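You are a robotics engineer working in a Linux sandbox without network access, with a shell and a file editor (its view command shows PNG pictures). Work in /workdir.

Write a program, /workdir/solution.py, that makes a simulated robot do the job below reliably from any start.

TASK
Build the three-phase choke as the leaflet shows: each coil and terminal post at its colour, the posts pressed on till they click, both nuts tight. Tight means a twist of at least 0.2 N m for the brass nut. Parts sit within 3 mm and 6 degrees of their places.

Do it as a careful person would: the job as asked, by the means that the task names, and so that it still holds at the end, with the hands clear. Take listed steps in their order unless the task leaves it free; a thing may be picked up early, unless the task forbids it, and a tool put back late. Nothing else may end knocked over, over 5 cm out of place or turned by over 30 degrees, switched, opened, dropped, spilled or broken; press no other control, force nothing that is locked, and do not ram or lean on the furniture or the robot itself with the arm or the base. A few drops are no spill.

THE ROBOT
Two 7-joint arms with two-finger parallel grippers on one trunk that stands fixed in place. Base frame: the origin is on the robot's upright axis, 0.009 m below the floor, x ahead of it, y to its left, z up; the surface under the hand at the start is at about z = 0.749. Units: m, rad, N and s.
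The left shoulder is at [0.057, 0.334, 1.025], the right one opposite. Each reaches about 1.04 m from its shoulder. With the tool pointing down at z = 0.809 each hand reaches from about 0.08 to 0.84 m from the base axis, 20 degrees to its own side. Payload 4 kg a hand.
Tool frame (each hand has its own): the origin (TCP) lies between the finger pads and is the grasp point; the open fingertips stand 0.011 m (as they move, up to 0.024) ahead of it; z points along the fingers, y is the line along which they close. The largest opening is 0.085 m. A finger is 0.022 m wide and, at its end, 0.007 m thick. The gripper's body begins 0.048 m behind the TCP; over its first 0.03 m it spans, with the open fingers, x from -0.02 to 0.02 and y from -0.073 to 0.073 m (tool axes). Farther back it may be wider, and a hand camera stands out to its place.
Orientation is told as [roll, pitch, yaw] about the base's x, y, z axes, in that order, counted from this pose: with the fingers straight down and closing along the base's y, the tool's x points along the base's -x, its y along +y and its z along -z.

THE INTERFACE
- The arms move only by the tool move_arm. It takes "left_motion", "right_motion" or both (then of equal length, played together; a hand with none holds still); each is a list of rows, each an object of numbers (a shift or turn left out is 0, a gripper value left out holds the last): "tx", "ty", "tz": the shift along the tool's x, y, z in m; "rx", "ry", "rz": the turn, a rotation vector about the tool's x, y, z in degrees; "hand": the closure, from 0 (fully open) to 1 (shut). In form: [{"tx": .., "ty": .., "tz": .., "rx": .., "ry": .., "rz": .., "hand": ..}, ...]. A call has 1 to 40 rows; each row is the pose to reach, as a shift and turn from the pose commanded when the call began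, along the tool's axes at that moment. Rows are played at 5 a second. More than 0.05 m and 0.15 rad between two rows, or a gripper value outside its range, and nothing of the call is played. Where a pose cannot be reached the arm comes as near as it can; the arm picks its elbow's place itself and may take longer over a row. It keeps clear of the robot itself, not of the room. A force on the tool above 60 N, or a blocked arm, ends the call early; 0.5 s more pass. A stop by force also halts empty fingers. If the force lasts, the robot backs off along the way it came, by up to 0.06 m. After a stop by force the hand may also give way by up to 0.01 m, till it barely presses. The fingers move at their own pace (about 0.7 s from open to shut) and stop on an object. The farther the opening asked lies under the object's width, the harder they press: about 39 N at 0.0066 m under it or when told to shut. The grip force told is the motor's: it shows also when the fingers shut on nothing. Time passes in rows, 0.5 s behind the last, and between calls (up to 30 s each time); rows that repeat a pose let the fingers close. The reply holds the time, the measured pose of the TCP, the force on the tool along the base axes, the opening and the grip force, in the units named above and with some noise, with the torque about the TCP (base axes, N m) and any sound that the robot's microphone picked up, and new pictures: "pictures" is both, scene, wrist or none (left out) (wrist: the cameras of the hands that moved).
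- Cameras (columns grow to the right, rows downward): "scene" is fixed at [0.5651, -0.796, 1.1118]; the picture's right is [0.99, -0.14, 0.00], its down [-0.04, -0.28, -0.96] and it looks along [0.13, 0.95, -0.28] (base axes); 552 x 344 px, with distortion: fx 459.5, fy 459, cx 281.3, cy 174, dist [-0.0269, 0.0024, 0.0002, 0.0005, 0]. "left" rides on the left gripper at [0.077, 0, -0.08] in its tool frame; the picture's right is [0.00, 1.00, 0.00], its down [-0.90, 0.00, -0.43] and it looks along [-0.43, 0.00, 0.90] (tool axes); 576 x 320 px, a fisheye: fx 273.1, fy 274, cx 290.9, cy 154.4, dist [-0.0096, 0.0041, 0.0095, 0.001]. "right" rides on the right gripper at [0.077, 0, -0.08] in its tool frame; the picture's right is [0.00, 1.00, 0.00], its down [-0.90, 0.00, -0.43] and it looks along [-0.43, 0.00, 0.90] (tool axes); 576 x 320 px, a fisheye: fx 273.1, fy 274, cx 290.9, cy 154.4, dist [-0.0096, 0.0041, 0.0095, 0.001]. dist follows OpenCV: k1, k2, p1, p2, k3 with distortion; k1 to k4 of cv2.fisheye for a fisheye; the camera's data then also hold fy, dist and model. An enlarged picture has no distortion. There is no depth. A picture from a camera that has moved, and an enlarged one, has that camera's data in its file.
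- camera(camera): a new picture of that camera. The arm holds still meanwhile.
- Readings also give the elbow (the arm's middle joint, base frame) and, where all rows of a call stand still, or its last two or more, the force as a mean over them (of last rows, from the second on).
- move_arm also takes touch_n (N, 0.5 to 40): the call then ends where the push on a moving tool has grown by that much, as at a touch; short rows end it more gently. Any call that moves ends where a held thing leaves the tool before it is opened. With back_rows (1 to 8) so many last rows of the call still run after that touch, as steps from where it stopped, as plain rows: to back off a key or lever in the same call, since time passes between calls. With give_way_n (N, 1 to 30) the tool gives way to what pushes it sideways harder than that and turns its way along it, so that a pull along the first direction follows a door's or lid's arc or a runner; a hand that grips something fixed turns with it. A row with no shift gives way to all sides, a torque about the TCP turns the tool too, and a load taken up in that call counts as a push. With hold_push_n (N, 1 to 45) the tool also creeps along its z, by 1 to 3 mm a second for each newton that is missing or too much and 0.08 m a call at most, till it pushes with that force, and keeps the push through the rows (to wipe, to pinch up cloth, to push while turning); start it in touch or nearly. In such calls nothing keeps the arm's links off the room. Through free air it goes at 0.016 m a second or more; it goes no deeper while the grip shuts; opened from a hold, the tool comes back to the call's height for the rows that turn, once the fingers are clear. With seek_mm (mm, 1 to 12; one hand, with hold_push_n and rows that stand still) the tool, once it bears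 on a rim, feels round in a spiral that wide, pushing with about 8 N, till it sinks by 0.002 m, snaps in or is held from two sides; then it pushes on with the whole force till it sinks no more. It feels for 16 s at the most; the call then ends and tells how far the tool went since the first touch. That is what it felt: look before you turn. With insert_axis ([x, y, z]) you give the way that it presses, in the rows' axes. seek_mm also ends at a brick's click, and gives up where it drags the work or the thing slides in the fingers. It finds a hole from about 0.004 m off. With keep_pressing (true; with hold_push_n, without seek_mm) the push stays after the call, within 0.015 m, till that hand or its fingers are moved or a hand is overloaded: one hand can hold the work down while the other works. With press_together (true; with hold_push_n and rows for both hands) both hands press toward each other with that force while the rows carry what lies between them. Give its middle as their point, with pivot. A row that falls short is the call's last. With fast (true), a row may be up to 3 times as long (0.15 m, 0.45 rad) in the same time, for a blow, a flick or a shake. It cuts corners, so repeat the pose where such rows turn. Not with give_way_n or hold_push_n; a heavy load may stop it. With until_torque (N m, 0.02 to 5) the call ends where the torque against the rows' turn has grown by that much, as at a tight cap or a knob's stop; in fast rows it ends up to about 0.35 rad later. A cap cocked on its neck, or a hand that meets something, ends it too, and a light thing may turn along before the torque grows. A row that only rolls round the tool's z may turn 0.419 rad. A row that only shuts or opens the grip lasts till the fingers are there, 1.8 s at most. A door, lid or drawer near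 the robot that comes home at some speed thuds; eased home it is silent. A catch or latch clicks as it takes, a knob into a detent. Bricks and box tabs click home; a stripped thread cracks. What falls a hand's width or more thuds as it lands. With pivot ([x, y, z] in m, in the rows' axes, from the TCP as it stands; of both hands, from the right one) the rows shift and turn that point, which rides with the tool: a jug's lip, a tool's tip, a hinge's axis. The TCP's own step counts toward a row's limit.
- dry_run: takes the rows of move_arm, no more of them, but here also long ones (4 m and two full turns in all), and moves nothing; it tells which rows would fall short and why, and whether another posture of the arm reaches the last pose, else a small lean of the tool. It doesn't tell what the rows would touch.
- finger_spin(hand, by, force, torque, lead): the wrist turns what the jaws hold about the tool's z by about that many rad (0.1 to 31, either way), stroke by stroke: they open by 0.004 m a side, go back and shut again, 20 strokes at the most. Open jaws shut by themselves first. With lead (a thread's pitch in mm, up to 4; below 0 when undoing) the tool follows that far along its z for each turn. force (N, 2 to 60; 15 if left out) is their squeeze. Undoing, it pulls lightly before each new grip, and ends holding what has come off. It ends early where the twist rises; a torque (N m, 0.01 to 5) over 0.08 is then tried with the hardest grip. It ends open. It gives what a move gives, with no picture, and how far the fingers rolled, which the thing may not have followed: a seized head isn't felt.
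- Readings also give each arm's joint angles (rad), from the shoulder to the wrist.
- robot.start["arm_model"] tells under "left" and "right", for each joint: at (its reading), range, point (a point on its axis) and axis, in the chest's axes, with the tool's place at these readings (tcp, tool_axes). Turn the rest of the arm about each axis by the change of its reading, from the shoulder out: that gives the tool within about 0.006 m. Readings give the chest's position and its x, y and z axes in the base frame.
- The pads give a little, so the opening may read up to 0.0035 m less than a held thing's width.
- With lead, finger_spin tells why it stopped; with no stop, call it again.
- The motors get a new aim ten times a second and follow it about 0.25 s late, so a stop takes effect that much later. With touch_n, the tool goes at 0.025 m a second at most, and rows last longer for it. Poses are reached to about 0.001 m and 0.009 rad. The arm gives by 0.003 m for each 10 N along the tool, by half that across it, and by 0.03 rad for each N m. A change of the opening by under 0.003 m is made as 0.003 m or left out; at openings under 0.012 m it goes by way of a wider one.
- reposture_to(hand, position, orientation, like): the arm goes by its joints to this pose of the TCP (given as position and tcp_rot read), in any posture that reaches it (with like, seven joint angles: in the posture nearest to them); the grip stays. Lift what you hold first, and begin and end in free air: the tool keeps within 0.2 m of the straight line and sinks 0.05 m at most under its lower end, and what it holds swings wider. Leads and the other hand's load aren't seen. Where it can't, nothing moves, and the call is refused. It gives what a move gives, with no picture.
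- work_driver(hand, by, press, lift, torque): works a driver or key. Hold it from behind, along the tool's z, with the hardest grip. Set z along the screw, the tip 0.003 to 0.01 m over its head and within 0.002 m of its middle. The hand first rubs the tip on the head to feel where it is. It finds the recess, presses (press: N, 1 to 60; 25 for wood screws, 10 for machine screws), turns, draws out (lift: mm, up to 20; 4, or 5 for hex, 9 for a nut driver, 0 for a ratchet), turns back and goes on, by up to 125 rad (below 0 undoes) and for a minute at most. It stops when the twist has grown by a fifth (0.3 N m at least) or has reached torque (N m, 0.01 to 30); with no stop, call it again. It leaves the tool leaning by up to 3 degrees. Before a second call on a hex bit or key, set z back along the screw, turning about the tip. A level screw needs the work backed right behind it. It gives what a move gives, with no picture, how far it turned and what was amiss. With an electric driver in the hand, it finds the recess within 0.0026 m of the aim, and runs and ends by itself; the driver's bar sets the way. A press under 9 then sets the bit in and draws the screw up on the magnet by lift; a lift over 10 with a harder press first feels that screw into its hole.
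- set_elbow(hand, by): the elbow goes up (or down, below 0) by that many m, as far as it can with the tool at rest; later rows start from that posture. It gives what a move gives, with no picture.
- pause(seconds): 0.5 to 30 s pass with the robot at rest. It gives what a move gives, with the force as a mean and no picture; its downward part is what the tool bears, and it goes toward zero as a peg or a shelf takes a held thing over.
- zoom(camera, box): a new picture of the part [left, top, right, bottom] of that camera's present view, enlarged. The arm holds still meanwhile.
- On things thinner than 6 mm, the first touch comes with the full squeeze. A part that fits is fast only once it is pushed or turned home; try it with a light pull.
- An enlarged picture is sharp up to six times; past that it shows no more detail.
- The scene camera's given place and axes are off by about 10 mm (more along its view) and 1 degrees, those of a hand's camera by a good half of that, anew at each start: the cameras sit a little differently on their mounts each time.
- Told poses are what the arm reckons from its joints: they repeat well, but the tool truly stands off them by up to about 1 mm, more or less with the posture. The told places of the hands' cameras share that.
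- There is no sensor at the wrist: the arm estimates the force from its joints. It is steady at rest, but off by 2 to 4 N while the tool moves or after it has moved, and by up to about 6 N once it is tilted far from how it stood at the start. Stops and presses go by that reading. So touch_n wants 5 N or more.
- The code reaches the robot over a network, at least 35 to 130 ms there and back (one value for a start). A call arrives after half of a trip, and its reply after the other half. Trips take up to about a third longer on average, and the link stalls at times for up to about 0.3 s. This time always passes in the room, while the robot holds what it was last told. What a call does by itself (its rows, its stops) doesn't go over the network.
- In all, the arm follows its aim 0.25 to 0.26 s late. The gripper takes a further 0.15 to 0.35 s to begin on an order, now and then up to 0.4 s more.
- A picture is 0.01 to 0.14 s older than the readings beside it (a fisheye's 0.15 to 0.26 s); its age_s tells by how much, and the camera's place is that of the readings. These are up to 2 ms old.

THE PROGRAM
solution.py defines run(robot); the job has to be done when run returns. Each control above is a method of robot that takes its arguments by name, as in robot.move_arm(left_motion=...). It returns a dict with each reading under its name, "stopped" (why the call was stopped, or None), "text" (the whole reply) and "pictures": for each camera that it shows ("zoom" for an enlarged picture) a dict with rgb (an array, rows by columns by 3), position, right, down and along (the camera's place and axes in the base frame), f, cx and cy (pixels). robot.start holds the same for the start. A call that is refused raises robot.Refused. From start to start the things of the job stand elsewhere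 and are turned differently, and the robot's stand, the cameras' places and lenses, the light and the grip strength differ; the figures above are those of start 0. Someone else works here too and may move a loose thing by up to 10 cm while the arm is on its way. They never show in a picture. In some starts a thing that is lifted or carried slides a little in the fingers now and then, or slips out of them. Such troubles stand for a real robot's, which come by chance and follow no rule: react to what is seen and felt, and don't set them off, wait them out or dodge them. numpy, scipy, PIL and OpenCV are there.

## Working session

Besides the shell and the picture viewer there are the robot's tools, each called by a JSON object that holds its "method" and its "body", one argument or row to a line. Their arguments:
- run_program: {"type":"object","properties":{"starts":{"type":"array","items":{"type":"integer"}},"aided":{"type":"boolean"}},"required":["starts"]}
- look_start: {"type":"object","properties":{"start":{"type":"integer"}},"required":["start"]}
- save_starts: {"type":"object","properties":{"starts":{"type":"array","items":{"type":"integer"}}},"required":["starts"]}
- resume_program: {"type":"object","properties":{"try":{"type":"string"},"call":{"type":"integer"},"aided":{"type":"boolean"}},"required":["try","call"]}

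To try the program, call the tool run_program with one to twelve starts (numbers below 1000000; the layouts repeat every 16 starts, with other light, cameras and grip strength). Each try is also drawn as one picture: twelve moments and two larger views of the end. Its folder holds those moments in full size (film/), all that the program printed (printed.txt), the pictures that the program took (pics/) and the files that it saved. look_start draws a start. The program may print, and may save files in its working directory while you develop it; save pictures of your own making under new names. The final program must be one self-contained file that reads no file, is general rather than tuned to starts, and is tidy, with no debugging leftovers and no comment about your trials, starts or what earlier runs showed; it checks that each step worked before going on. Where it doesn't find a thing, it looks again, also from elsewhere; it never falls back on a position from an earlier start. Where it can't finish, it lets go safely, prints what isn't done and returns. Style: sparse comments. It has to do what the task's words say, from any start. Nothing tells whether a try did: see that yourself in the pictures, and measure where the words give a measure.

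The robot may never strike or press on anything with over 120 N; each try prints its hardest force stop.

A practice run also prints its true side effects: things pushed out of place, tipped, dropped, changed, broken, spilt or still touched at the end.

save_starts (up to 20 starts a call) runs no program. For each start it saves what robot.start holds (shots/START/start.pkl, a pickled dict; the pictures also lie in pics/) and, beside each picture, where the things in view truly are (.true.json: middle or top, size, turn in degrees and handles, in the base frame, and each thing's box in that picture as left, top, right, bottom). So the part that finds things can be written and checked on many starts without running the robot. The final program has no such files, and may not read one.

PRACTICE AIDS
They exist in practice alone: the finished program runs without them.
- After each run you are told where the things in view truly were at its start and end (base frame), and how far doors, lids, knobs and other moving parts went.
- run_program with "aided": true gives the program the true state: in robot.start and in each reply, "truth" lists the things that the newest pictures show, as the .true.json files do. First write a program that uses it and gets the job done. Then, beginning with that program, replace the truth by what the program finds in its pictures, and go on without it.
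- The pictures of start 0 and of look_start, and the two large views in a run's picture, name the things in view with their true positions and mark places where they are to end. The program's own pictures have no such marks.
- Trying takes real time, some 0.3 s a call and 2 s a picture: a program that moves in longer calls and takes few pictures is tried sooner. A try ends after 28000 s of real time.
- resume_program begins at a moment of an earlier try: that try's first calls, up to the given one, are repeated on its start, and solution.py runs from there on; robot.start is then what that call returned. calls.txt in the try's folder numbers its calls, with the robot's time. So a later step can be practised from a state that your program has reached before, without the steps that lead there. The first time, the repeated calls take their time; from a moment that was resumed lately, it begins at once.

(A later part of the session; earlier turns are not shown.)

```bash
cd /workdir && cat dev/world.py
```

```text
from arm import *

# ---------------------------------------------------------------- what lies where

CHROMAS = {"red": 0.52 * np.exp(0.2j), "yellow": 0.54 * np.exp(0.72j), "blue": 0.18 * np.exp(-2.4j)}
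WORK_AREA, WHOLE_TABLE = ((0.65, 0.0), (0.35, 0.45)), ((0.6, 0.0), (0.4, 0.6))
QUARTER = np.pi / 2
ANY_WAY = (0.02, 0.02, 0.02, 0.2, 0.2, 0.2)
LEANS = tuple(np.arange(-9, 10) / 10)


class Grasp:
    """A tool pose in a part's frame. The pads reach down to low (mm) and, if edge is given, no farther across than it."""

    def __init__(self, width, low, heading, lean, middle=0.0, edge=None, cost=0.0, room=12, base=np.eye(4)):
        corner = 11 * (abs(np.cos(lean)) + abs(np.sin(lean)))
        ahead = max(middle - low - corner, 0) * np.tan(lean) if edge is None else edge - corner
        self.width, self.opening, self.cost = width * MM, (width + room) * MM, cost + abs(lean) + 0.3 * max(-lean, 0)
        self.frame = (base @ flat(0, 0, 0, heading) @ tool_pose((ahead * MM, 0, (low + corner) * MM), 0, lean)
                      @ pose((0, 0, 0.011 - tip_depth(self.width))))


def grasps(width, low, headings=(0.0,), leans=LEANS, **options):
    return [Grasp(width, low, heading, lean, **options) for heading in headings for lean in leans]


# A place (mm) where the fingers can close along one axis of a part, however it lies, reaching so deep below it.
Pinch = namedtuple("Pinch", "point axis width depth")


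class Kind:
    """A sort of part. It looks the same in so many turns about its upright; its weight (N) counts where it is carried.

    Falls are the other ways it can lie on the table; brinks are tilts from which it drops back upright.
    """

    def __init__(self, name, shape, looks, turns, holds=(), pinches=(), falls=(), reversible=False, brinks=(), weight=0.0):
        self.name, self.shape, self.looks, self.round, self.weight = name, shape, looks, turns > 2, weight
        self.grasps, self.pinches = sorted(holds, key=lambda grasp: grasp.cost), pinches
        self.centre = np.array([0, 0, shape.skin[:, 2].max() / 2])
        self.core = np.array([hull.mean(0) for hull in shape.hulls(0.012)])
        self.falls = [self.resting(turn) for turn in falls]
        self.turns = [flat(0, 0, 0, 2 * np.pi * k / turns) for k in range(turns)]
        self.symmetries = self.turns + [self.resting((0, np.pi, 0)) @ turn for turn in self.turns if reversible]
        self.brinks = [self.resting(brink) @ turn for brink in brinks for turn in self.symmetries]

    def resting(self, turn):
        """The pose in which a part that is turned like this touches the table, its centre over the origin."""
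        frame = pose(turn=turn)
        return shifted(frame, -np.r_[place(frame, self.centre)[:2], place(frame, self.shape.skin)[:, 2].min()])

    def settled(self, frame):
        """The way to lie on the table, as from resting, that is nearest to this pose."""
        ways = (way @ turn for way in [np.eye(4), *self.falls] for turn in self.symmetries)
        rest = max(ways, key=lambda way: way[2, :3] @ frame[2, :3])
        return self.resting(turned(rest, turn_of(frame @ inverse(rest))[2])[:3, :3])

    @cached_property
    def tumbles(self):
        """Poses with every side of the part up in turn."""
        ways = []
        for tilt in np.linspace(0, np.pi, 11):
            for spin in np.linspace(0, 2 * np.pi, 1 if self.round else max(1, 4 * round(5 * np.sin(tilt))), endpoint=False):
                way = self.resting(Rotation.from_euler("zy", (spin, tilt)).as_matrix())
                if all((way @ turn)[2, :3] @ other[2, :3] < 0.99 for other in ways for turn in self.symmetries):
                    ways.append(way)
        return ways

    def wobbles(self, frame, angle):
        """This pose turned a little every way about the part's centre."""
        return [frame @ pose(self.centre, turn) @ pose(-self.centre) for turn in lattice((angle, angle, angle * (not self.round)), angle)]

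    def grasps_from_above(self, frame):
        """The grasps that the pinches give on a part that lies like this."""
        for pinch in self.pinches:
            point, across = np.multiply(pinch.point, MM), frame[:3, "xyz".index(pinch.axis)]
            if abs(across[2]) < 0.6:
                level = unit(np.cross(across, UP))
                base = pose(point, frame[:3, :3].T @ np.c_[level, across, np.cross(level, across)])
                for lean in LEANS[1::2]:
                    for depth, cost in ((pinch.depth, 0.5), (2 + 2 * abs(np.sin(2 * lean)), 0.9)):
                        yield from grasps(pinch.width, -depth, (0, np.pi), (lean,), room=7, base=base,
                                          cost=cost + 10 * length(point - self.centre))


FOOT = Kind("foot", foot_shape(), "marked", 1, grasps(38.4, 8, (0, np.pi)))
BAR = Kind("clamp bar", bar_shape(), "marked", 1, grasps(38, 1.8, (0, np.pi)),
           [Pinch((x, 0, 9), "y", 38, 6) for x in (0, -45, 45)], weight=3)
YOKE = Kind("yoke", yoke_shape(), "grey", 2, grasps(30, 2.5),
            [Pinch((x, 0, 10), axis, width, 8) for x in (0, 22) for axis, width in (("y", 30), ("z", 20))]
            + [Pinch((0, 6, 10), "z", 20, 2)], [(QUARTER, 0, 0)], True, [(0.8, 0, 0), (-0.8, 0, 0)], weight=5.5)
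COIL = Kind("coil", coil_shape(), "coloured", 2, grasps(56, 22, middle=46) + grasps(46, 22, (QUARTER,), middle=46, cost=0.5),
            [Pinch((0, 0, 28), axis, width, 8) for axis, width in zip("xyz", (46, 56, 56))],
            [(QUARTER, 0, 0), (0, QUARTER, 0)], True, weight=4)
PACK = Kind("pack", pack_shape(), "grey", 2, grasps(20, 50, (QUARTER,), LEANS[9:], edge=4),
            [Pinch((x, 0, z), "x", 20, 4.4) for x, z in ((0, 40), (0, 55), (0, 72), (LEG_X, 40))]
            + [Pinch((25, 0, 10), "z", 20, 4.4), Pinch((0, 0, 60), "y", 10, 8)], [(QUARTER, 0, 0)], weight=4.5)
SLEEVE = Kind("sleeve", sleeve_shape(), "red", 24, grasps(15, 68, middle=84),
              [Pinch((0, 0, z), "y", 15, 6.9) for z in (55, 75, 93)], [(0, QUARTER, 0)], True)
NUT = Kind("nut", nut_shape(), "yellow", 24, grasps(25.3, 3),
           [Pinch((0, 0, 10.5), "y", 25.3, 7.5), Pinch((0, 0, 16.4), "y", 25.3, 11.8), Pinch((3.8, 0, 10.5), "y", 25.3, 4.9),
            Pinch((0, 0, 5), "y", 25.3, 5), Pinch((0, 0, 8), "z", 16, 8)], [(0, QUARTER, 0), (0, np.pi, 0)])
POST = Kind("post", post_shape(), "coloured", 24, grasps(20, 4.5),
            [Pinch((0, 0, 9.5), "y", 20, 7), Pinch((0, 0, 16.4), "y", 20, 9.3), Pinch((0, 0, 15), "z", 30, 7)], [(0, QUARTER, 0)])
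RACK = Kind("rack of packs", rack_shape(), "grey", 2)
KIT = ((FOOT, 1), (BAR, 1), (COIL, 3), (SLEEVE, 2), (RACK, 1), (YOKE, 1), (POST, 3), (NUT, 2))
ROD_TOP, LEG_TOP, PIN_TOP, KNURL = rod_top_shape(), leg_top_shape(), pin_top_shape(), knurl_shape()
SEATED_POST = post_shape(True)


def colour_name(chroma):
    return min(CHROMAS, key=lambda name: abs(CHROMAS[name] - chroma))


class Part:
    """One thing of the kit, with the colours of its patches.

    Once it is built in, it moves with the foot. A propped part rests on other things, at any tilt.
    """

    def __init__(self, kind, frame, chromas, score):
        self.kind, self.frame, self.chromas, self.score = kind, frame, chromas, score
        self.colours = [colour_name(chroma) for chroma in chromas]
        self.built = self.lost = self.propped = False

    def __str__(self):
        return f"{self.colours[0]} {self.kind.name}" if self.kind.looks == "coloured" else self.kind.name

    def centre(self):
        return place(self.frame, self.kind.centre)

    @property
    def whereabouts(self):
        return self.frame, self.lost, self.propped

    @whereabouts.setter
    def whereabouts(self, value):
        self.frame, self.lost, self.propped = value

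    def likeness(self, colour):
        return self.score - 0.5 * abs(self.chromas[0] - CHROMAS[colour]) * (self.kind.looks == "coloured")


def likeliest(parts):
    leads = [(part.score, pose(part.centre()), part) for part in parts if part and part.score > 0.42]
    return [part for *_, part in distinct(leads, 0.018, 12)]


class Relief:
    """The height of all that stands on the table, each thing widened by a margin."""

    CORNER, SIZE = np.array([0.0, -0.8]), (1200, 1600)

    def __init__(self, solids, table, margin):
        self.heights = np.full(self.SIZE, table, np.float32)
        hulls = [place(frame, hull) for shape, frame in solids
                 for hull in shape.hulls(1.0 if np.abs(frame[2, :3]).max() > 0.9995 else 0.012)]
        angle = np.arange(12) * np.pi / 6
        disc = margin * np.c_[np.cos(angle), np.sin(angle)]
        for hull in sorted(hulls, key=lambda hull: hull[:, 2].max()):
            cells = np.round((hull[:, None, :2] + disc - self.CORNER).reshape(-1, 2)[:, ::-1] / MM).astype(np.int32)
            cv2.fillConvexPoly(self.heights, cv2.convexHull(cells), float(hull[:, 2].max()))

    def depths(self, points):
        i, j = np.clip(np.round((points[:, :2] - self.CORNER) / MM).astype(int), 0, np.subtract(self.SIZE, 1)).T
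        return self.heights[i, j] - points[:, 2]

    def rise(self, points):
        """How far these points would have to be raised to lie above everything."""
        return float(self.depths(points).max())


class Bench:
    def __init__(self):
        self.table, self.parts, self.holders, self.reserved = 0.74, [], {}, []
        self.spread = self.far_edge = None

    def of(self, kind):
        return [part for part in self.parts if part.kind is kind]

    @property
    def foot(self):
        return self.of(FOOT)[0]

    def solids(self, *ignored):
        return ([(part.kind.shape, part.frame) for part in self.parts if part not in ignored and not part.lost]
                + list(self.holders.values()))

    def put(self, part, frame, propped=False):
        for other in self.parts:
            if other.built and part.kind is FOOT:
                other.frame = frame @ inverse(part.frame) @ other.frame
        part.frame, part.lost, part.propped = frame, False, propped
        self.table = self.foot.frame[2, 3]

    def footprint(self, kind, frame):
        """Points just above the table that a part covers at this pose."""
        return place(frame, kind.shape.skin) * (1, 1, 0) + UP * (self.table + 0.002)

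    def relief(self, margin, *ignored):
        return Relief(self.solids(*ignored), self.table, margin)

    def around(self, frame, *ignored):
        return [solid for solid in self.solids(*ignored) if length((solid[1] - frame)[:3, 3]) < 0.22]

    def overlap(self, kind, frame, ignored):
        """The share of a part at this pose that would lie inside other things."""
        points = place(frame, kind.core)
        return np.any([shape.contains(place(inverse(at), points)) for shape, at in self.around(frame, *ignored)], axis=0).mean()

    @staticmethod
    def chromas(kind, sights, frame):
        """The colours of a part's patches at this pose, or None if they rule it out."""
        tints = [tint(sights, frame, patch) for patch in range(len(kind.shape.patches))]
        if None in tints:
            return None
        (chroma, brightness), colours = tints[0], [colour_name(chroma) for chroma, _ in tints]
        grey = abs(chroma) < 0.45 if brightness < 0.85 else abs(chroma) < 0.12 and tilt_of(frame) > 0.1
        plausible = {"marked": len(set(colours)) == 3, "grey": grey, "coloured": True}.get(kind.looks, colours == [kind.looks])
        return [chroma for chroma, _ in tints] if plausible else None

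    def appraise(self, kind, views, frame, ignored):
        """The part that the views show at this pose, or None if its colours or its place rule it out."""
        sights = [Sight(view, kind.shape, None, self.around(frame, *ignored)) for view in views]
        sights = [sight for sight in sights if sight.exposure(frame) > 0.3]
        chromas = self.chromas(kind, sights, frame)
        if not chromas or self.overlap(kind, frame, ignored) > 0.45:
            return None
        fits = [best_fit([sight], [frame], lattice((0.005, 0.005, 0), MM), MM, self.leeway(kind, frame), None, 1)
                for sight in sights]
        shares = np.array([sight.exposure(frame) for sight in sights])
        scores = np.array([score for score, _ in fits])
        shift = np.average([(fit - frame)[:3, 3] for _, fit in fits], 0, shares * scores ** 2 + 1e-9)
        score = shares @ scores / max(shares.sum(), 0.6) - 0.15 * (1 - shares.max())
        return Part(kind, shifted(frame, shift), chromas, score)

    def leeway(self, kind, frame):
        """How freely a fit may move a part that rests on the table."""
        height = 0.0004 if self.of(FOOT) else 0.02
        return 0.02, 0.02, height, 0.002, 0.002, 1e-5 if kind.round and abs(frame[2, 2]) > 0.7 else 0.2

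    def candidates(self, kind, views, middle, reach, ignored=(), fallen=False):
        """All that looks like this kind of part on the table within reach of a point, the likeliest first."""
        ways = [pose((0, 0, RACK_FLOOR * MM))] if kind in (PACK, SLEEVE) else []
        ways += [np.eye(4)] * (fallen or not ways) + kind.falls * fallen
        relief, found = self.relief(0, *ignored), []
        for way in ways:
            radius = np.linalg.norm(place(way, kind.shape.skin)[:, :2], axis=1).max()
            slack = float(np.clip(radius / 14, 0.0015, 0.004))
            upright = abs(way[2, 2]) > 0.7
            span = np.pi if upright else 2 * np.pi
            count = 1 if kind.round and upright else int(span * radius / slack / 2)
            rests = [flat(0, 0, 0, span * k / count) @ way for k in range(count)]
            floor = self.table + (0.03 if kind in self.holders else 0.002)
            leads = [lead for view in views for lead in scan(view, kind.shape, rests, np.r_[middle[:2], self.table], reach, slack, 0.1)
                     if relief.rise(place(lead[1], kind.centre[None]) * (1, 1, 0)) < floor]
            turns = np.array([0] if count == 1 else [0, -0.4, 0.4]) * span / count
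            for _, frame, view in distinct(leads, 0.008, 18):
                for half in ((0, np.pi) if kind is FOOT else (0,)):
                    _, fit = best_fit([Sight(view, kind.shape)], [turned(frame, half + turn) for turn in turns],
                                      lattice((3 * slack, 3 * slack, 0), slack / 2), slack / 2, self.leeway(kind, frame), None, 1,
                                      (slack / MM + 1, 2.5, 2.0, 1.5))
                    found.append(self.appraise(kind, views, fit, ignored))
        for part in filter(None, found):
            part.propped = fallen and kind is not FOOT and relief.rise(self.footprint(kind, part.frame)) > 0
        return likeliest(found)

    def fit_freely(self, kind, frames, view, views, ignored):
        """The part that fits best near one of these poses in one view, at the distance that the other views give."""
        _, frame = best_fit([Sight(view, kind.shape)], frames, lattice((0.004, 0.004, 0), 0.002), 0.002, ANY_WAY, None,
                            min(len(frames), 6), (5, 4, 3, 2.5, 1.5))
        ray = unit(view.camera[:3, 3] - place(frame, kind.centre))
        sights = [Sight(other, kind.shape, None, self.around(frame, *ignored)) for other in views]
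        _, frame = best_fit(sights, [frame], np.arange(-0.04, 0.06, 0.002)[:, None] * ray, 0.002, ANY_WAY, None, 2, (3, 2.5, 2, 1.5, 1))
        part = self.appraise(kind, views, frame, ignored)
        if part:
            skin = place(frame, kind.shape.skin)
            sunk, afloat = self.table - skin[:, 2].min(), -self.relief(0.005, *ignored).rise(skin)
            part.score, part.propped = part.score - 0.02 - 10 * max(sunk, afloat, 0.004), True
        return part

    def strays(self, kind, views, middle, ignored):
        """As candidates, for a part that may have come to rest on other things, the choke among them."""
        radius = np.linalg.norm(kind.shape.skin - kind.centre, axis=1).max()
        slack = float(np.clip(radius / 14, 0.0015, 0.004))
        rests = [flat(0, 0, 0, yaw) @ way for way in kind.tumbles for yaw in np.arange(0, 2 * np.pi, 2 * slack / radius)]
        found = []
        for spot, height, reach, most in ((middle, 0.01, 0.15, 40), (self.foot.centre(), 0.09, 0.075, 15)):
            leads = [lead for view in views
                     for lead in scan(view, kind.shape, rests, np.r_[spot[:2], self.table + height], (reach, reach), slack, 0.15)]
            leads.sort(key=lambda lead: -lead[0])
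            leads = [(score, pose(place(frame, kind.centre)), frame, view) for score, frame, view in leads[:1500]
                     if self.chromas(kind, [Sight(view, kind.shape)], frame) and self.overlap(kind, frame, ignored) < 0.45]
            found += [self.fit_freely(kind, [frame], view, views, ignored) for *_, frame, view in distinct(leads, 0.008, most)]
        return likeliest(found + [self.fit_freely(kind, kind.wobbles(part.frame, 0.15), view, views, ignored)
                                  for part in likeliest(found)[:2] for view in views])

    def take_stock(self, views):
        """Find the whole kit in these views. Gives the names of what is missing."""
        self.parts, self.holders, missing = [], {}, []
        for kind, count in KIT:
            found = self.candidates(kind, views, *WORK_AREA)[:7]
            note("candidates", *(f"{part} {part.score:.2f}" for part in found))  #dbg
            if kind.looks == "coloured" and len(found) >= count:
                found = max(permutations(found, count), key=lambda parts: sum(map(Part.likeness, parts, CHROMAS)))
                for part, colour in zip(found, CHROMAS):
                    part.colours = [colour]
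            self.parts += found[:count]
            if len(found) < count or min(part.score for part in found[:count]) < 0.55:
                missing.append(kind.name)
            elif kind is FOOT:
                self.table = self.foot.frame[2, 3]
            elif kind is SLEEVE:
                first, second = (part.frame[:2, 3] for part in self.of(SLEEVE))
                frame = flat(*(first + second) / 2, self.table, np.arctan2(*(second - first)[::-1]))
                self.holders[SLEEVE] = block_shape(45, 18, 23.7), frame
            elif kind is RACK:
                rack = self.parts.pop()
                self.holders[PACK] = block_shape(70, 62.4, 20), rack.frame
                self.parts += [Part(PACK, rack.frame @ pose((0, y * MM, RACK_FLOOR * MM)), rack.chromas, rack.score)
                               for y in (-RACK_PITCH, 0, RACK_PITCH)]
        if self.parts:
            spots = np.array([part.frame[:2, 3] for part in self.parts])
            front = spots * (0, 1) + (spots[:, 0].min() - 0.05, 0)
            self.spread = cv2.convexHull(np.float32([*spots, *front]))
            self.far_edge = max(place(frame, shape.skin)[:, 0].max() for shape, frame in self.solids())
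        return missing
```

```bash
cd /workdir && sed -n 1,330p dev/hands.py
```

```text
from world import *

# ---------------------------------------------------------------- handling parts

RAKE_WIDTH = 0.06
SURVEY_SPOTS, OUTER_SPOTS = ((0.5, 0.24), (0.78, 0.24), (0.79, 0), (0.52, 0)), ((0.33, 0.1), (0.35, 0.38), (0.65, 0.47))
Plan = namedtuple("Plan", "cost arm width opening hold start goal")


def cheapest(options):
    return min(options, key=lambda option: option[0], default=(np.inf, None))


class Handler:
    """Finds, picks, carries and sets down parts, with one arm at work at a time."""

    def __init__(self, robot):
        self.robot, self.bench = robot, Bench()
        self.arms = [Arm(robot, "left"), Arm(robot, "right")]
        self.arm, self.load, self.held, self.held_width = self.arms[0], None, None, 0.0

    @staticmethod
    def rest_pose(arm):
        return tool_pose((0.33, arm.side * 0.42, 1.05), arm.side * 0.1)

    def unwind(self, anyway=False):
        if anyway or self.arm.is_wound():
            with suppress(Mishap):
                self.lift(max(self.bench.table + 0.3 - self.arm.tool[2, 3], 0))
            self.arm.unwind()

    def park(self):
        self.unwind()
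        self.travel(self.rest_pose(self.arm))

    def use(self, arm):
        if arm is not self.arm:
            self.park()
            self.arm = arm
            self.unwind()

    def bulk(self, width=None):
        """Points all over the hand and its load, in the tool frame."""
        points = hand_points(max(width or 0, self.arm.width))
        return np.vstack([points, place(self.held, self.load.kind.shape.skin)]) if self.load else points

    def travel(self, target, width=None):
        """Go to a pose, over all that stands on the table."""
        arm, points = self.arm, self.bulk(width)
        narrow, wide = (self.bench.relief(margin, self.load) for margin in (0.003, 0.018))
        line = path = [arm.aim] + arm.between(arm.aim, target, 0.02)
        heights = np.array([frame[2, 3] for frame in line])
        for _ in range(2):
            needs = []
            for frame in path:
                spots = place(frame, points)
                away = min(length((frame - end)[:2, 3]) for end in (arm.aim, target))
                rise = (narrow if away < 0.03 else wide).rise(spots) + (0.005 if away < 0.03 else 0.015)
                needs.append(frame[2, 3] + max(rise, self.bench.table + min(away, 0.065) - spots[:, 2].min()))
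            heights = np.maximum(heights, maximum_filter1d(needs, 3))
            heights = np.minimum(np.maximum.accumulate(heights), np.maximum.accumulate(heights[::-1])[::-1])
            path = [arm.eased(shifted(frame, UP * (height - frame[2, 3]))) for frame, height in zip(line, heights)]
        corners = [arm.aim] + path[:1] + path + path[-1:] + [arm.pulled_in(target)]
        arm.glide([frame for a, b in zip(corners, corners[1:]) for frame in arm.between(a, b, 0.025)], width)

    # ------------------------------------------------------------ looking

    def face(self, spot, distance, aside=0.0):
        """Bring the camera to where it sees a spot, or as near to there as the arm gets."""
        with suppress(Mishap):
            self.travel(self.arm.vantage(spot, distance, aside), WIDEST)

    def overview(self, arm, spot, reach, aside=0.0):
        self.use(arm)
        spot = np.r_[spot[:2], self.bench.table]
        self.face(spot, 2.25 * reach, aside)
        return arm.look(spot + reach * np.array([(1, 0, 0), (-1, 0, 0), (0, 1, 0), (0, -1, 0)]))

    def overviews(self, spots, aside):
        return [self.overview(arm, (x, arm.side * y), 0.19, aside) for arm in self.arms for x, y in spots]

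    def close_up(self, points, margin=0.012):
        return self.arm.look(np.vstack([points + margin * way for way in np.r_[np.eye(3), -np.eye(3)]]))

    def sight_of(self, shape, frame, *ignored):
        """A new close-up of a shape at about this pose."""
        view = self.close_up(place(frame, shape.skin))
        load = [(self.load.kind.shape, view.tool @ self.held)] if self.load else []
        return Sight(view, shape, None, self.bench.around(frame, self.load, *ignored) + load)

    def lookout(self, tool, shape, frame, *ignored):
        """A pose near this one from which the camera sees a shape past the hand and its load."""
        arm, relief, bulk = self.arm, self.bench.relief(0.006, self.load), self.bulk()
        points = place(frame, shape.points[::len(shape.points) // 120 + 1])
        others = self.bench.around(frame, self.load, *ignored)
        options = [(0.01, tool)]
        for shift in lattice((0.09, 0.09, 0.036), 0.018) + UP * 0.036:
            spot = shifted(tool, shift)
            if arm.strain(spot, self.load.kind.weight) < np.inf and relief.rise(place(spot, bulk)) < -0.005:
                camera = spot @ arm.mount
                seen = place(inverse(camera), points)
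                clear = (np.abs(seen[:, :2]) < seen[:, 2:] * (1.0, 0.5)).all(1)
                for other, at in others + [(hand_shape(round(arm.width, 3)), spot), (self.load.kind.shape, spot @ self.held)]:
                    back = inverse(at)
                    clear &= ~other.hides(place(back, camera[:3, 3]), place(back, points), 0.002)
                options.append((clear.mean(), spot))
        most = max(share for share, _ in options)
        return max(options, key=lambda option: option[0] / most - 3 * length((option[1] - tool)[:3, 3]))[1]

    @staticmethod
    def fit_knurl(sight, frame, spread):
        """A nut's pose, made exact by its teeth."""
        if abs(frame[2, 2]) < 0.98:
            return frame
        sight.shape = KNURL
        fits = [refine([sight], frame @ flat(0, 0, 0, turn), (*spread[:5], 0.2), None, (0.9, 0.6, 0.5, 0.3))
                for turn in np.arange(4) * np.pi / 48]
        fit = max(fits, key=lambda fit: quality([sight], fit))
        note("    knurl", round(quality([sight], fit), 2), mm(inverse(frame) @ fit))  #dbg
        return fit @ flat(0, 0, 0, yaw_of(inverse(fit) @ frame)) if quality([sight], fit) > 0.6 else frame

    def fit_near(self, part, sight):
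        """The best (quality, pose) for a part near its last pose. A plainer pose wins if it fits almost as well."""
        bench, kind = self.bench, part.kind

        def fit(frame, reach, spread):
            frames = [turned(frame, turn) for turn in ((0,) if spread[5] < 0.01 else (0, -0.03, 0.03, -0.06, 0.06))]
            return best_fit([sight], frames, lattice(reach, 1.2 * MM), MM, spread, frame, 3)

        spread, plainer = bench.leeway(kind, part.frame), None
        if part.propped:
            spread = ANY_WAY
            score, frame = best_fit([sight], kind.wobbles(part.frame, 0.06), lattice((0.006, 0.006, 0.01), 1.2 * MM), MM,
                                    spread, part.frame, 8)
            lying = shifted(kind.settled(frame), (*place(frame, kind.centre)[:2], bench.table))
            if length(place(frame - lying, kind.centre)) < 0.01:
                _, plainer = fit(lying, (0.01, 0.01, 0), bench.leeway(kind, lying))
        elif part.built:
            spread = (0.002, 0.002, 0.005, 0.01, 0.01, spread[5])
            score, frame = fit(part.frame, (0.005, 0.005, 0.008), spread)
        elif kind is FOOT:
            score, frame = fit(part.frame, (0.01, 0.01, 0), (0.02, 0.02, 0.001, 0.003, 0.003, 0.2))
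            plainer = refine([sight], part.frame, (0.0005, 0.0005, 0.001, 0.003, 0.003, 0.2), None, (1.5, 0.8, 0.5))
        else:
            score, frame = fit(part.frame, (0.01, 0.01, 0), spread)
        if plainer is not None and quality([sight], plainer) > score - 0.09:
            frame = plainer
        return score, self.fit_knurl(sight, frame, spread) if kind is NUT else frame

    def locate(self, part, least=0.5):
        """Look for a part near where it was. Gives its pose as seen, or None if it is not there."""
        bench, kind = self.bench, part.kind
        sight = self.sight_of(SEATED_POST if kind is POST and part.built else kind.shape, part.frame, part)
        score, frame = self.fit_near(part, sight)
        note("  locate", part, round(score, 2), round(sight.exposure(frame), 2), "moved", mm(inverse(part.frame) @ frame), "at", mm(frame), "propped" * part.propped)  #dbg
        show(str(part), [sight], frame)  #dbg
        part.lost = score < least
        if part.lost:
            return None
        level = turned(part.frame, turn_of(frame @ inverse(part.frame))[2])
        bench.put(part, frame if part.propped else pose(frame[:3, 3], level[:3, :3]), part.propped)
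        seen = kind.looks == "coloured" and not part.built and tint([sight], frame, narrowest=10)
        if seen:
            for twin in bench.of(kind):
                if twin.colours == [colour_name(seen[0])] and not twin.built:
                    twin.whereabouts, part.whereabouts = part.whereabouts, twin.whereabouts
        return frame

    def holds_load(self):
        return self.arm.width > self.held_width - 0.0045

    def locate_load(self):
        """Fit the held part's pose in the hand. Gives whether it has slid."""
        part, before, skin = self.load, self.held, self.load.kind.shape.skin
        if not self.holds_load():
            raise Mishap(f"the {part} has slipped out")
        view = self.close_up(place(self.arm.tool @ before, skin), 0.006)
        sights = [Sight(view, part.kind.shape, view.tool, self.bench.around(view.tool, part))]
        frames = [pose(turn=(0, tip, 0)) @ before for tip in np.arange(-6, 7) * 0.03]
        loose, firm = (0.004, 0.0004, 0.004, 0.006, 0.1, 0.006), (0.001, 0.0004, 0.0004, 0.005, 0.006, 0.006)
        score, held = best_fit(sights, frames, lattice((0.008, 0, 0.012), MM), 0.8 * MM, loose, before)
        steady = refine(sights, before, firm, before, (1.5, 0.8, 0.5))
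        drift, slide = (np.abs(place(frame, skin) - place(before, skin)).max() for frame in (steady, held))
        slid = slide > 1.5 * MM and (drift > 2 * MM or score > quality(sights, steady) + 0.06)
        held = held if slid else steady
        note("  in hand", part, round(score, 2), "moved", np.round((held - before)[:3, 3] * 1e3, 2), np.round(turn_of(held @ inverse(before)) * 1e3), "SLID" * bool(slid), self.arm.force)  #dbg
        show("held " + str(part), sights, held)  #dbg
        if quality(sights, held) < 0.4:
            raise Mishap(f"the {part} has shifted in the hand")
        self.held = self.fit_knurl(sights[0], held, firm) if part.kind is NUT else held
        return slid

    def confirm(self, part, found):
        """Take a closer look at what may be a lost part. Gives whether it is one of them."""
        kind, colour = part.kind, part.colours[0]
        found = [other for other in found if min(other.score, other.likeness(colour) + 0.07) > 0.5]
        note("  search", part, *(f"{other} {other.score:.2f} {mm(other.frame)}{' propped' * other.propped};" for other in found[:3]))  #dbg
        for other, aside in product(sorted(found, key=lambda other: -other.likeness(colour))[:3], (0, 2.0)):
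            self.bench.put(part, other.frame @ flat(0, 0, 0, np.pi * (kind is BAR and other.colours != part.colours)), other.propped)
            self.face(part.centre(), 0.25, aside)
            if self.locate(part, 0.5 if kind is FOOT else 0.6) is not None:
                return True
        return False

    def search(self, part):
        """Find a part that is no longer where it was: first round about, then on the whole table."""
        bench, kind, spot = self.bench, part.kind, part.centre()
        ignored = [other for other in bench.parts if other is part or (kind is FOOT and other.built)]
        part.built, part.lost = False, True
        arm = min(self.arms, key=lambda arm: -arm.side * spot[1] - 0.2 * (arm is self.arm))
        views = [self.overview(arm, spot, 0.17, aside) for aside in (2.4, 1.2, 0)]
        dump(part, bench, views)  #dbg
        found = bench.candidates(kind, views, spot, (0.15, 0.15), ignored, True)
        if kind is not FOOT and not any(other.likeness(part.colours[0]) > 0.82 for other in found):
            found = likeliest(found + bench.strays(kind, views, spot, ignored))
        if not (self.confirm(part, found) or any(
                self.confirm(part, bench.candidates(kind, self.overviews(SURVEY_SPOTS + OUTER_SPOTS, aside), *WHOLE_TABLE, ignored, True))
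                for aside in (0, 1.5))):
            raise Trouble(f"the {part} is nowhere to be seen")

    def find(self, part):
        if self.locate(part) is None:
            self.search(part)

    # ------------------------------------------------------------ planning

    def effort(self, arm, tool, opening, rise, reliefs, weight=0.0):
        """The cost of bringing the open hand down to a pose from this far above it. It stays out of the room behind the kit."""
        if tool[2, 2] > -0.6:
            return np.inf
        points = place(tool, hand_points(opening))
        rear = (points @ (1, 0, -0.45)).max() + 0.45 * self.bench.table
        if reliefs[0].rise(points) > -0.0005 or rear > max(self.bench.far_edge + 0.01, tool[0, 3] + 0.055):
            return np.inf
        way = tool[:3, 3] - arm.shoulder
        askew = abs(arm.heading(tool)[0] - np.arctan2(way[1], way[0]) - 0.3 * arm.side)
        return (max(arm.strain(tool, weight), arm.strain(shifted(tool, UP * rise), weight))
                + 3 * abs(tool[2, 1]) + 0.6 * (reliefs[1].rise(points) > 0) + 0.08 * askew ** 2)

    @staticmethod
    def headroom(part, frame, hold, opening):
        """How far above its grasp the open hand is clear of the part."""
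        lowest = place(frame @ hold, hand_points(opening))[:, 2].min()
        return 0.035 if part.kind is FOOT else place(frame, part.kind.shape.skin)[:, 2].max() + 0.01 - lowest

    def pickups(self, part, frame, upright=False, anyhow=False):
        """The ways to take hold of a part at this pose, as plans without a goal, the easiest first."""
        kind, bench, found = part.kind, self.bench, []
        table = min(bench.table, place(frame, kind.shape.skin)[:, 2].min())
        reliefs = [Relief(bench.solids(part), table, margin) for margin in (0.0015 if anyhow else 0.003, 0.009)]
        own = Relief([(kind.shape, frame)], table, 0 if anyhow else 0.003)
        for start in frame @ kind.symmetries:
            for grasp in chain(kind.grasps[:1] if upright else kind.grasps, kind.grasps_from_above(start) if anyhow else ()):
                tool = start @ grasp.frame
                if tool[2, 2] < -0.6 and own.rise(place(tool, hand_points(grasp.opening))) < -0.0005:
                    room = self.headroom(part, start, grasp.frame, grasp.opening)
                    for arm in self.arms:
                        cost = self.effort(arm, tool, grasp.opening, room, reliefs, kind.weight) + 0.1 * (arm is not self.arm)
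                        found.append(Plan(grasp.cost + cost, arm, grasp.width, grasp.opening, grasp.frame, start, None))
        return sorted((plan for plan in found if plan.cost < np.inf), key=lambda plan: plan.cost)

    def plan(self, part, pickups, goals, rise):
        """The best of these ways to take a part to any of the goals, or None."""
        bench, best, efforts = self.bench, None, {}
        reliefs = (bench.relief(0.003, part, *(other for other in bench.of(PACK) if part.kind is PACK and other.built)),
                   bench.relief(0.009, part))
        goals = np.array(goals)
        for pickup in takewhile(lambda pickup: not best or pickup.cost < best.cost, pickups):
            key = pickup.arm, pickup.hold.tobytes()
            if key not in efforts:
                efforts[key] = cheapest((self.effort(pickup.arm, goal @ pickup.hold, pickup.opening, rise, reliefs, part.kind.weight)
                                         + 5 * length(place(goal - goals[0], part.kind.centre)[:2]), goal)
                                        for goal in goals[(goals @ pickup.hold)[:, 2, 2] < -0.6])
            cost, goal = efforts[key]
            if pickup.cost + cost < (best.cost if best else np.inf):
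                best = pickup._replace(cost=pickup.cost + cost, goal=goal)
        return best

    def free_places(self, part, near, ways, kept_clear=()):
        """Poses on the bare table, within the spread of the kit, where a part has room; roomy and near ones first."""
        bench = self.bench
        spots = [spot for spot in sorted(lattice((0.3, 0.3, 0), 0.02)[:, :2], key=length) + near[:2]
                 if cv2.pointPolygonTest(bench.spread, tuple(spot), False) > 0]
        reserved = Relief([*bench.reserved, *kept_clear], bench.table, 0.02)
        for margin in (0.022, 0.008):
            relief = bench.relief(margin, part)
            for spot, way in product(spots, ways):
                frame = shifted(way, (*spot, bench.table))
                covered = bench.footprint(part.kind, frame)
                if relief.rise(covered) < 0 and reserved.rise(covered) < 0:
                    yield frame

    def relay(self, part, pickups, near, ways, useful=None):
        """A plan to put a part down on the table in one of these ways, at a useful place; or None."""
        variants = part.kind.symmetries + part.kind.brinks
        places = zip_longest(*(islice(self.free_places(part, near, [way]), 0, 160 // len(ways), 4) for way in ways if pickups))
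        plans = (plan for frame in chain.from_iterable(places) if frame is not None
                 and (plan := self.plan(part, pickups, frame @ variants, 0.04)) and (not useful or useful(frame)))
        return min(islice(plans, 1 + len(ways) // 4), key=lambda plan: plan.cost, default=None)

    def route(self, part, goals, rise, upright):
        """The first plan of the shortest way to a goal, or None; and whether that plan is the whole way."""
        kind, near = part.kind, goals[0][:3, 3] - (0.12, 0, 0)
        standing = [flat(0, 0, 0, yaw_of(goals[0]) + turn) for turn in ((0,) if kind.round else (0, 0.5, -0.5))]
        lying = [flat(0, 0, 0, k * np.pi / 4) @ fall for k in range(8) for fall in kind.falls if fall[2, 2] > -0.5]
        fallen = part.propped or tilt_of(part.frame) > 1

        def direct(frame):
            return self.plan(part, self.pickups(part, frame, upright), goals, rise)

        def can_stand(frame):
            return self.relay(part, self.pickups(part, frame, anyhow=True), near, standing, direct)

        plan = tilt_of(part.frame) < 1 and direct(part.frame)
        if plan:
            return plan, True
        plan = not fallen and self.relay(part, self.pickups(part, part.frame), near, standing, direct) or can_stand(part.frame)
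        if fallen and not plan:
            pickups = self.pickups(part, part.frame, anyhow=True)
            plan = self.relay(part, pickups, near, standing + lying, can_stand)
            if part.propped and not plan:
                plan = self.relay(part, pickups, near, [kind.resting(part.frame[:3, :3])])
        return plan, False

    # ------------------------------------------------------------ picking and setting down

    def hover(self, part, plan):
        """Look at a part from just above its grasp. Gives whether it lies as planned."""
        self.use(plan.arm)
        part.frame, tool = plan.start, plan.start @ plan.hold
```

```bash
cd /workdir && sed -n 331,561p dev/hands.py
```

```text
        self.travel(shifted(tool, UP * self.headroom(part, plan.start, plan.hold, plan.opening)), plan.opening)
        if self.locate(part) is None:
            self.arm.barred.append(tool)
            raise Mishap(f"the {part} is not where it was")
        return length((part.frame @ plan.hold - tool)[:3, 3]) < (plan.opening - plan.width) / 2 - 0.002 * part.propped

    def descend(self, part, plan):
        """Bring the open fingers down round a part. Gives whether they got there."""
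        arm, tool = self.arm, part.frame @ plan.hold
        rise = UP * self.headroom(part, part.frame, plan.hold, plan.opening)
        arm.settle(shifted(tool, rise), (0, 0, 0.01))
        if not arm.sink(tool[2, 3]):
            return True
        short = arm.tool[2, 3] - tool[2, 3]
        note("  touched", round(short * 1e3, 1))  #dbg
        arm.shift(UP * 0.002 if short < 0.003 else rise - UP * short)
        arm.barred += [tool] * bool(short > 0.003)
        return short < 0.003

    def grip(self, part, plan):
        """Gives whether the fingers now hold the part."""
        if not self.hover(part, plan):
            return False
        arm = self.arm
        if self.descend(part, plan):
            arm.set_width(max(plan.width - 0.012, 0))
            note("  grip", arm.width, arm.force, "off", mm(inverse(part.frame @ plan.hold) @ arm.tool))  #dbg
            if -0.0045 < arm.width - plan.width < 0.002:
                self.load, self.held, self.held_width = part, inverse(arm.tool) @ part.frame, plan.width
                self.held = pose((0, -(self.held @ plan.hold)[1, 3], 0)) @ self.held
                return True
            arm.set_width(plan.opening)
            arm.barred.append(arm.tool)
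            self.back_off(part)
        return False

    def lift(self, height):
        self.arm.go(self.arm.pulled_in(shifted(self.arm.aim, UP * height)), None, 0.006)

    def release(self):
        """Let go of the held part and draw the hand up clear of it."""
        arm, part = self.arm, self.load
        self.load = None
        self.bench.put(part, arm.tool @ self.held)
        arm.set_width(self.held_width + 0.01)
        if abs(arm.tool[2, 1]) > 0.5:
            arm.shift(-0.02 * arm.tool[:3, 2], 0.004)
        self.back_off(part)

    def back_off(self, part):
        self.lift(self.headroom(part, part.frame, inverse(part.frame) @ self.arm.tool, self.arm.width))

    def let_down(self):
        """Lower the held part onto whatever lies below and let go of it."""
        self.arm.sink(self.arm.tool[2, 3] + self.bench.table - place(self.arm.tool, self.bulk())[:, 2].min() - 0.004)
        self.release()

    def set_down(self, goal):
        """Put the held part on the table. Unless it comes to rest just as meant, it has to be looked for."""
        arm, part = self.arm, self.load
        self.travel(shifted(goal @ inverse(self.held), UP * 0.03))
        with suppress(Mishap):
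            self.locate_load()
            arm.settle(shifted(goal @ inverse(self.held), UP * 0.01))
        tool = goal @ inverse(self.held)
        arm.sink(tool[2, 3] - 0.006)
        note("  set down", mm(inverse(goal) @ arm.tool @ self.held), arm.force)  #dbg
        unsure = abs((arm.tool - tool)[2, 3]) > 0.004 or np.abs(goal[2, :3]).max() < 0.9995
        self.release()
        self.bench.put(part, goal)
        part.lost = unsure

    def plan_rake(self, part, goals, rise):
        """A plan to draw the yoke nearer with the fingertips behind it, to where it can be picked up; or None."""
        ahead = np.sign(part.frame[0, 1])
        edge = flat(0, ahead * 0.017, 0.02, ahead * QUARTER)
        tips = pose((-0.011, 0, 0.01 - tip_depth(RAKE_WIDTH)))
        relief, best = self.bench.relief(0.008, part), None
        for arm in self.arms:
            holds = (edge @ tool_pose((0, 0, 0), 0, lean) @ tips for lean in np.arange(0.3, 0.9, 0.05))
            hold = next((hold for hold in holds if arm.strain(shifted(part.frame @ hold, (0.006, 0, 0.022))) < np.inf), None)
            if hold is None:
                continue
            swept = np.vstack([hand_points(RAKE_WIDTH), place(inverse(hold), part.kind.shape.skin + 0.002 * UP)])
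            for distance, turn, veer in product(np.arange(2, 18) * 0.015, (0, 0.25, -0.25, 0.5, -0.5), (0, 0.15, -0.15)):
                cost = 4 * distance + abs(turn) + abs(veer) + 2 * tilt_of(hold @ pose(turn=DOWNWARD))
                goal = shifted(turned(part.frame, turn), turned(part.frame @ edge, turn / 2 + veer)[:3, 0] * -distance)
                if abs(turn) > distance / 0.15 or (best and cost > best.cost) or any(
                        relief.rise(place(frame, swept)) > 0 or arm.strain(frame) == np.inf
                        for frame in arm.between(goal @ hold, part.frame @ hold, 0.01) + [goal @ hold]):
                    continue
                onward = [self.plan(part, self.pickups(part, shifted(goal, (error, 0, 0))), goals, rise) for error in (-0.003, 0.007)]
                if all(onward) and (not best or cost + onward[1].cost < best.cost):
                    best = Plan(cost + onward[1].cost, arm, RAKE_WIDTH - 0.008, RAKE_WIDTH, hold, part.frame, goal)
        return best

    def shoves(self, part, way):
        """Plans to push a part along this way with the shut fingertips."""
        bench, centre, ahead = self.bench, part.centre(), unit(way)
        skin, reliefs = place(part.frame, part.kind.shape.skin), [bench.relief(0.002, part)] * 2
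        skin = skin[np.abs((skin - centre) @ np.cross(ahead, UP)) < 0.008]
        rear = skin[skin @ ahead < (skin @ ahead).min() + 0.004]
        spot = np.r_[(centre + ahead * ((skin - centre) @ ahead).min())[:2], rear[:, 2].max() - 0.001]
        for heading, lean in product(np.arange(8) * np.pi / 4 + np.arctan2(way[1], way[0]), (0, 0.2, -0.2, 0.4, -0.4, 0.6, -0.6)):
            points = place(tool_pose((0, 0, 0), heading, lean), hand_points(0))
            tips = points[points[:, 2] < points[:, 2].min() + 0.012]
            offset = spot - tips.mean(0) * (1, 1, 0) - ahead * (((tips - tips.mean(0)) @ ahead).max() + 0.003) - UP * tips[:, 2].min()
            sink = min(-max(reliefs[0].rise(points + offset + share * way) for share in np.linspace(0, 1, 9)) - 0.0015, 0.011)
            tool = tool_pose(offset - UP * sink, heading, lean)
            for arm in self.arms if sink > 0 else ():
                cost = abs(lean) - 50 * sink + max(self.effort(arm, frame, 0, 0.03, reliefs) for frame in (tool, shifted(tool, way)))
                yield Plan(cost + 10 * length(way), arm, -0.008, 0, inverse(part.frame) @ tool, part.frame, shifted(part.frame, way))

    def plan_shove(self, part):
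        """A plan to push a part that is hemmed in to where the fingers can get round it, or None."""
        kind, relief, plans = part.kind, self.bench.relief(0, part), []
        skin = place(part.frame, kind.shape.skin)
        axis = min(part.frame[:3, [2, 0]].T, key=lambda axis: abs(axis[2])) * (1, 1, 0)
        for turn in np.arange(12) * np.pi / 6:
            for distance in np.arange(1, 9) * 0.012:
                way = place(flat(0, 0, 0, turn), unit(axis) * distance)
                if (relief.depths(skin + way) > 0.002).mean() > (relief.depths(skin) > 0.002).mean() + 0.04:
                    break
                plan = cheapest(self.shoves(part, way))
                if plan[0] == np.inf:
                    break
                choices = len(self.pickups(part, plan.goal, anyhow=True))
                plans += [plan._replace(cost=plan.cost + 8 / np.sqrt(choices))] if choices else []
                if choices > 100:
                    break
        return min(plans, key=lambda plan: plan.cost, default=None)

    def shove(self, part, plan):
        note("shove", part, plan.arm.name, round(plan.cost, 2), hl(plan.arm, part.frame @ plan.hold), np.round((plan.goal - part.frame)[:2, 3] * 1e3))  #dbg
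        if self.hover(part, plan) and self.descend(part, plan):
            arm = self.arm
            if arm.play(arm.between(arm.aim, plan.goal @ plan.hold, 0.005), touch_n=15):
                arm.lose_aim()
            part.frame = pose((*(arm.tool @ inverse(plan.hold))[:2, 3], part.frame[2, 3]), plan.goal[:3, :3])
            arm.shift(0.002 * unit((plan.start - plan.goal)[:3, 3]))
            self.back_off(part)
            self.locate(part, 0.65)

    def make_way(self, part, *aims):
        """Move aside a neighbour that keeps the hand from a part. Gives whether there was one."""
        loose = [other for other in self.bench.parts
                 if other is not part and other.kind in (COIL, POST, NUT, BAR, YOKE) and not (other.built or other.lost)]
        for other in sorted(loose, key=lambda other: length(other.centre() - part.centre()))[:4]:
            other.lost = True
            plan, _ = self.route(part, *aims)
            other.lost = False
            if plan and self.pickups(other, other.frame):
                hands = [(hand_shape(round(plan.opening, 3)), frame @ plan.hold) for frame in (plan.start, plan.goal)]
                self.move_aside(other, [*hands, (part.kind.shape, plan.goal), (other.kind.shape, other.frame)])
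                return True
        return False

    def work_free(self, part, goals, rise, upright):
        """Do what brings a part within the hands' reach."""
        standing = tilt_of(part.frame) < 0.3
        plan = part.kind is YOKE and standing and self.plan_rake(part, goals, rise)
        if not plan and self.make_way(part, goals, rise, upright):
            return
        plan = plan or not (standing and part.kind in self.bench.holders) and self.plan_shove(part)
        if not plan:
            raise Trouble(f"the {part} is out of reach")
        self.shove(part, plan)

    def fetch(self, part, goals, rise, upright=False):
        """Get a part into a hand that can take it to one of the goals. Gives that goal."""
        for _ in range(16):
            if part.lost:
                self.search(part)
            plan, direct = self.route(part, goals, rise, upright)
            if not plan:
                self.work_free(part, goals, rise, upright)
                continue
            note("plan", part, "direct" if direct else "relay " + mm(plan.goal), plan.arm.name, round(plan.cost, 2), hl(plan.arm, plan.start @ plan.hold), hl(plan.arm, plan.goal @ plan.hold))  #dbg
            if self.grip(part, plan):
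                self.lift(0.025)
                if direct:
                    return plan.goal
                self.set_down(plan.goal)
        raise Mishap(f"the {part} could not be picked up")

    def move_aside(self, part, kept_clear=()):
        ways = [flat(0, 0, 0, yaw_of(part.frame) + turn) for turn in (0, 0.25, -0.25)]
        places = list(islice(self.free_places(part, part.centre(), ways, kept_clear), 24))
        if places:
            note("move", part, mm(inverse(part.frame) @ places[0]))  #dbg
            self.set_down(self.fetch(part, places, 0.035))
            self.find(part)

    def slide(self, part, goal):
        """Take a part a short way just above the table, for it may be too heavy to lift at arm's length."""
        note("move", part, mm(inverse(part.frame) @ goal))  #dbg
        plan = self.plan(part, self.pickups(part, part.frame), [goal], 0.035)
        if not plan:
            raise Trouble(f"the {part} is out of reach")
        if not self.grip(part, plan):
            raise Mishap(f"the fingers have missed the {part}")
        self.lift(0.006)
        self.arm.go(shifted(goal @ inverse(self.held), UP * 0.006), None, 0.003)
        self.let_down()
        self.bench.put(part, goal)
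        self.find(part)

    def recover(self):
        """After a mishap: get the hand clear and put down what it still holds."""
        arm, part = self.arm, self.load
        arm.play([arm.aim] * 3)
        if part and part.kind is FOOT:
            before = part.frame
            self.let_down()
            self.bench.put(part, before)
            part.lost = True
        elif part:
            part.frame, part.built = arm.tool @ self.held, False
            if not self.holds_load():
                self.load, part.lost = None, True
        with suppress(Mishap):
            self.lift(max(self.bench.relief(0.002, part).rise(place(arm.tool, self.bulk())), 0) + 0.01)
        self.unwind()
        if not self.load:
            return
        kind, reliefs = part.kind, (self.bench.relief(0.005, part),) * 2
        for way in kind.settled(part.frame), shifted(kind.resting(part.frame[:3, :3]), UP * 0.005):
            for goal in islice(self.free_places(part, part.centre() - (0.08, 0, 0), [way]), 200):
                if self.effort(arm, goal @ inverse(self.held), self.held_width + 0.012, 0.04, reliefs, kind.weight) < np.inf:
                    return self.set_down(goal)
        raise Trouble(f"there is no room to put the {part} down")
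```

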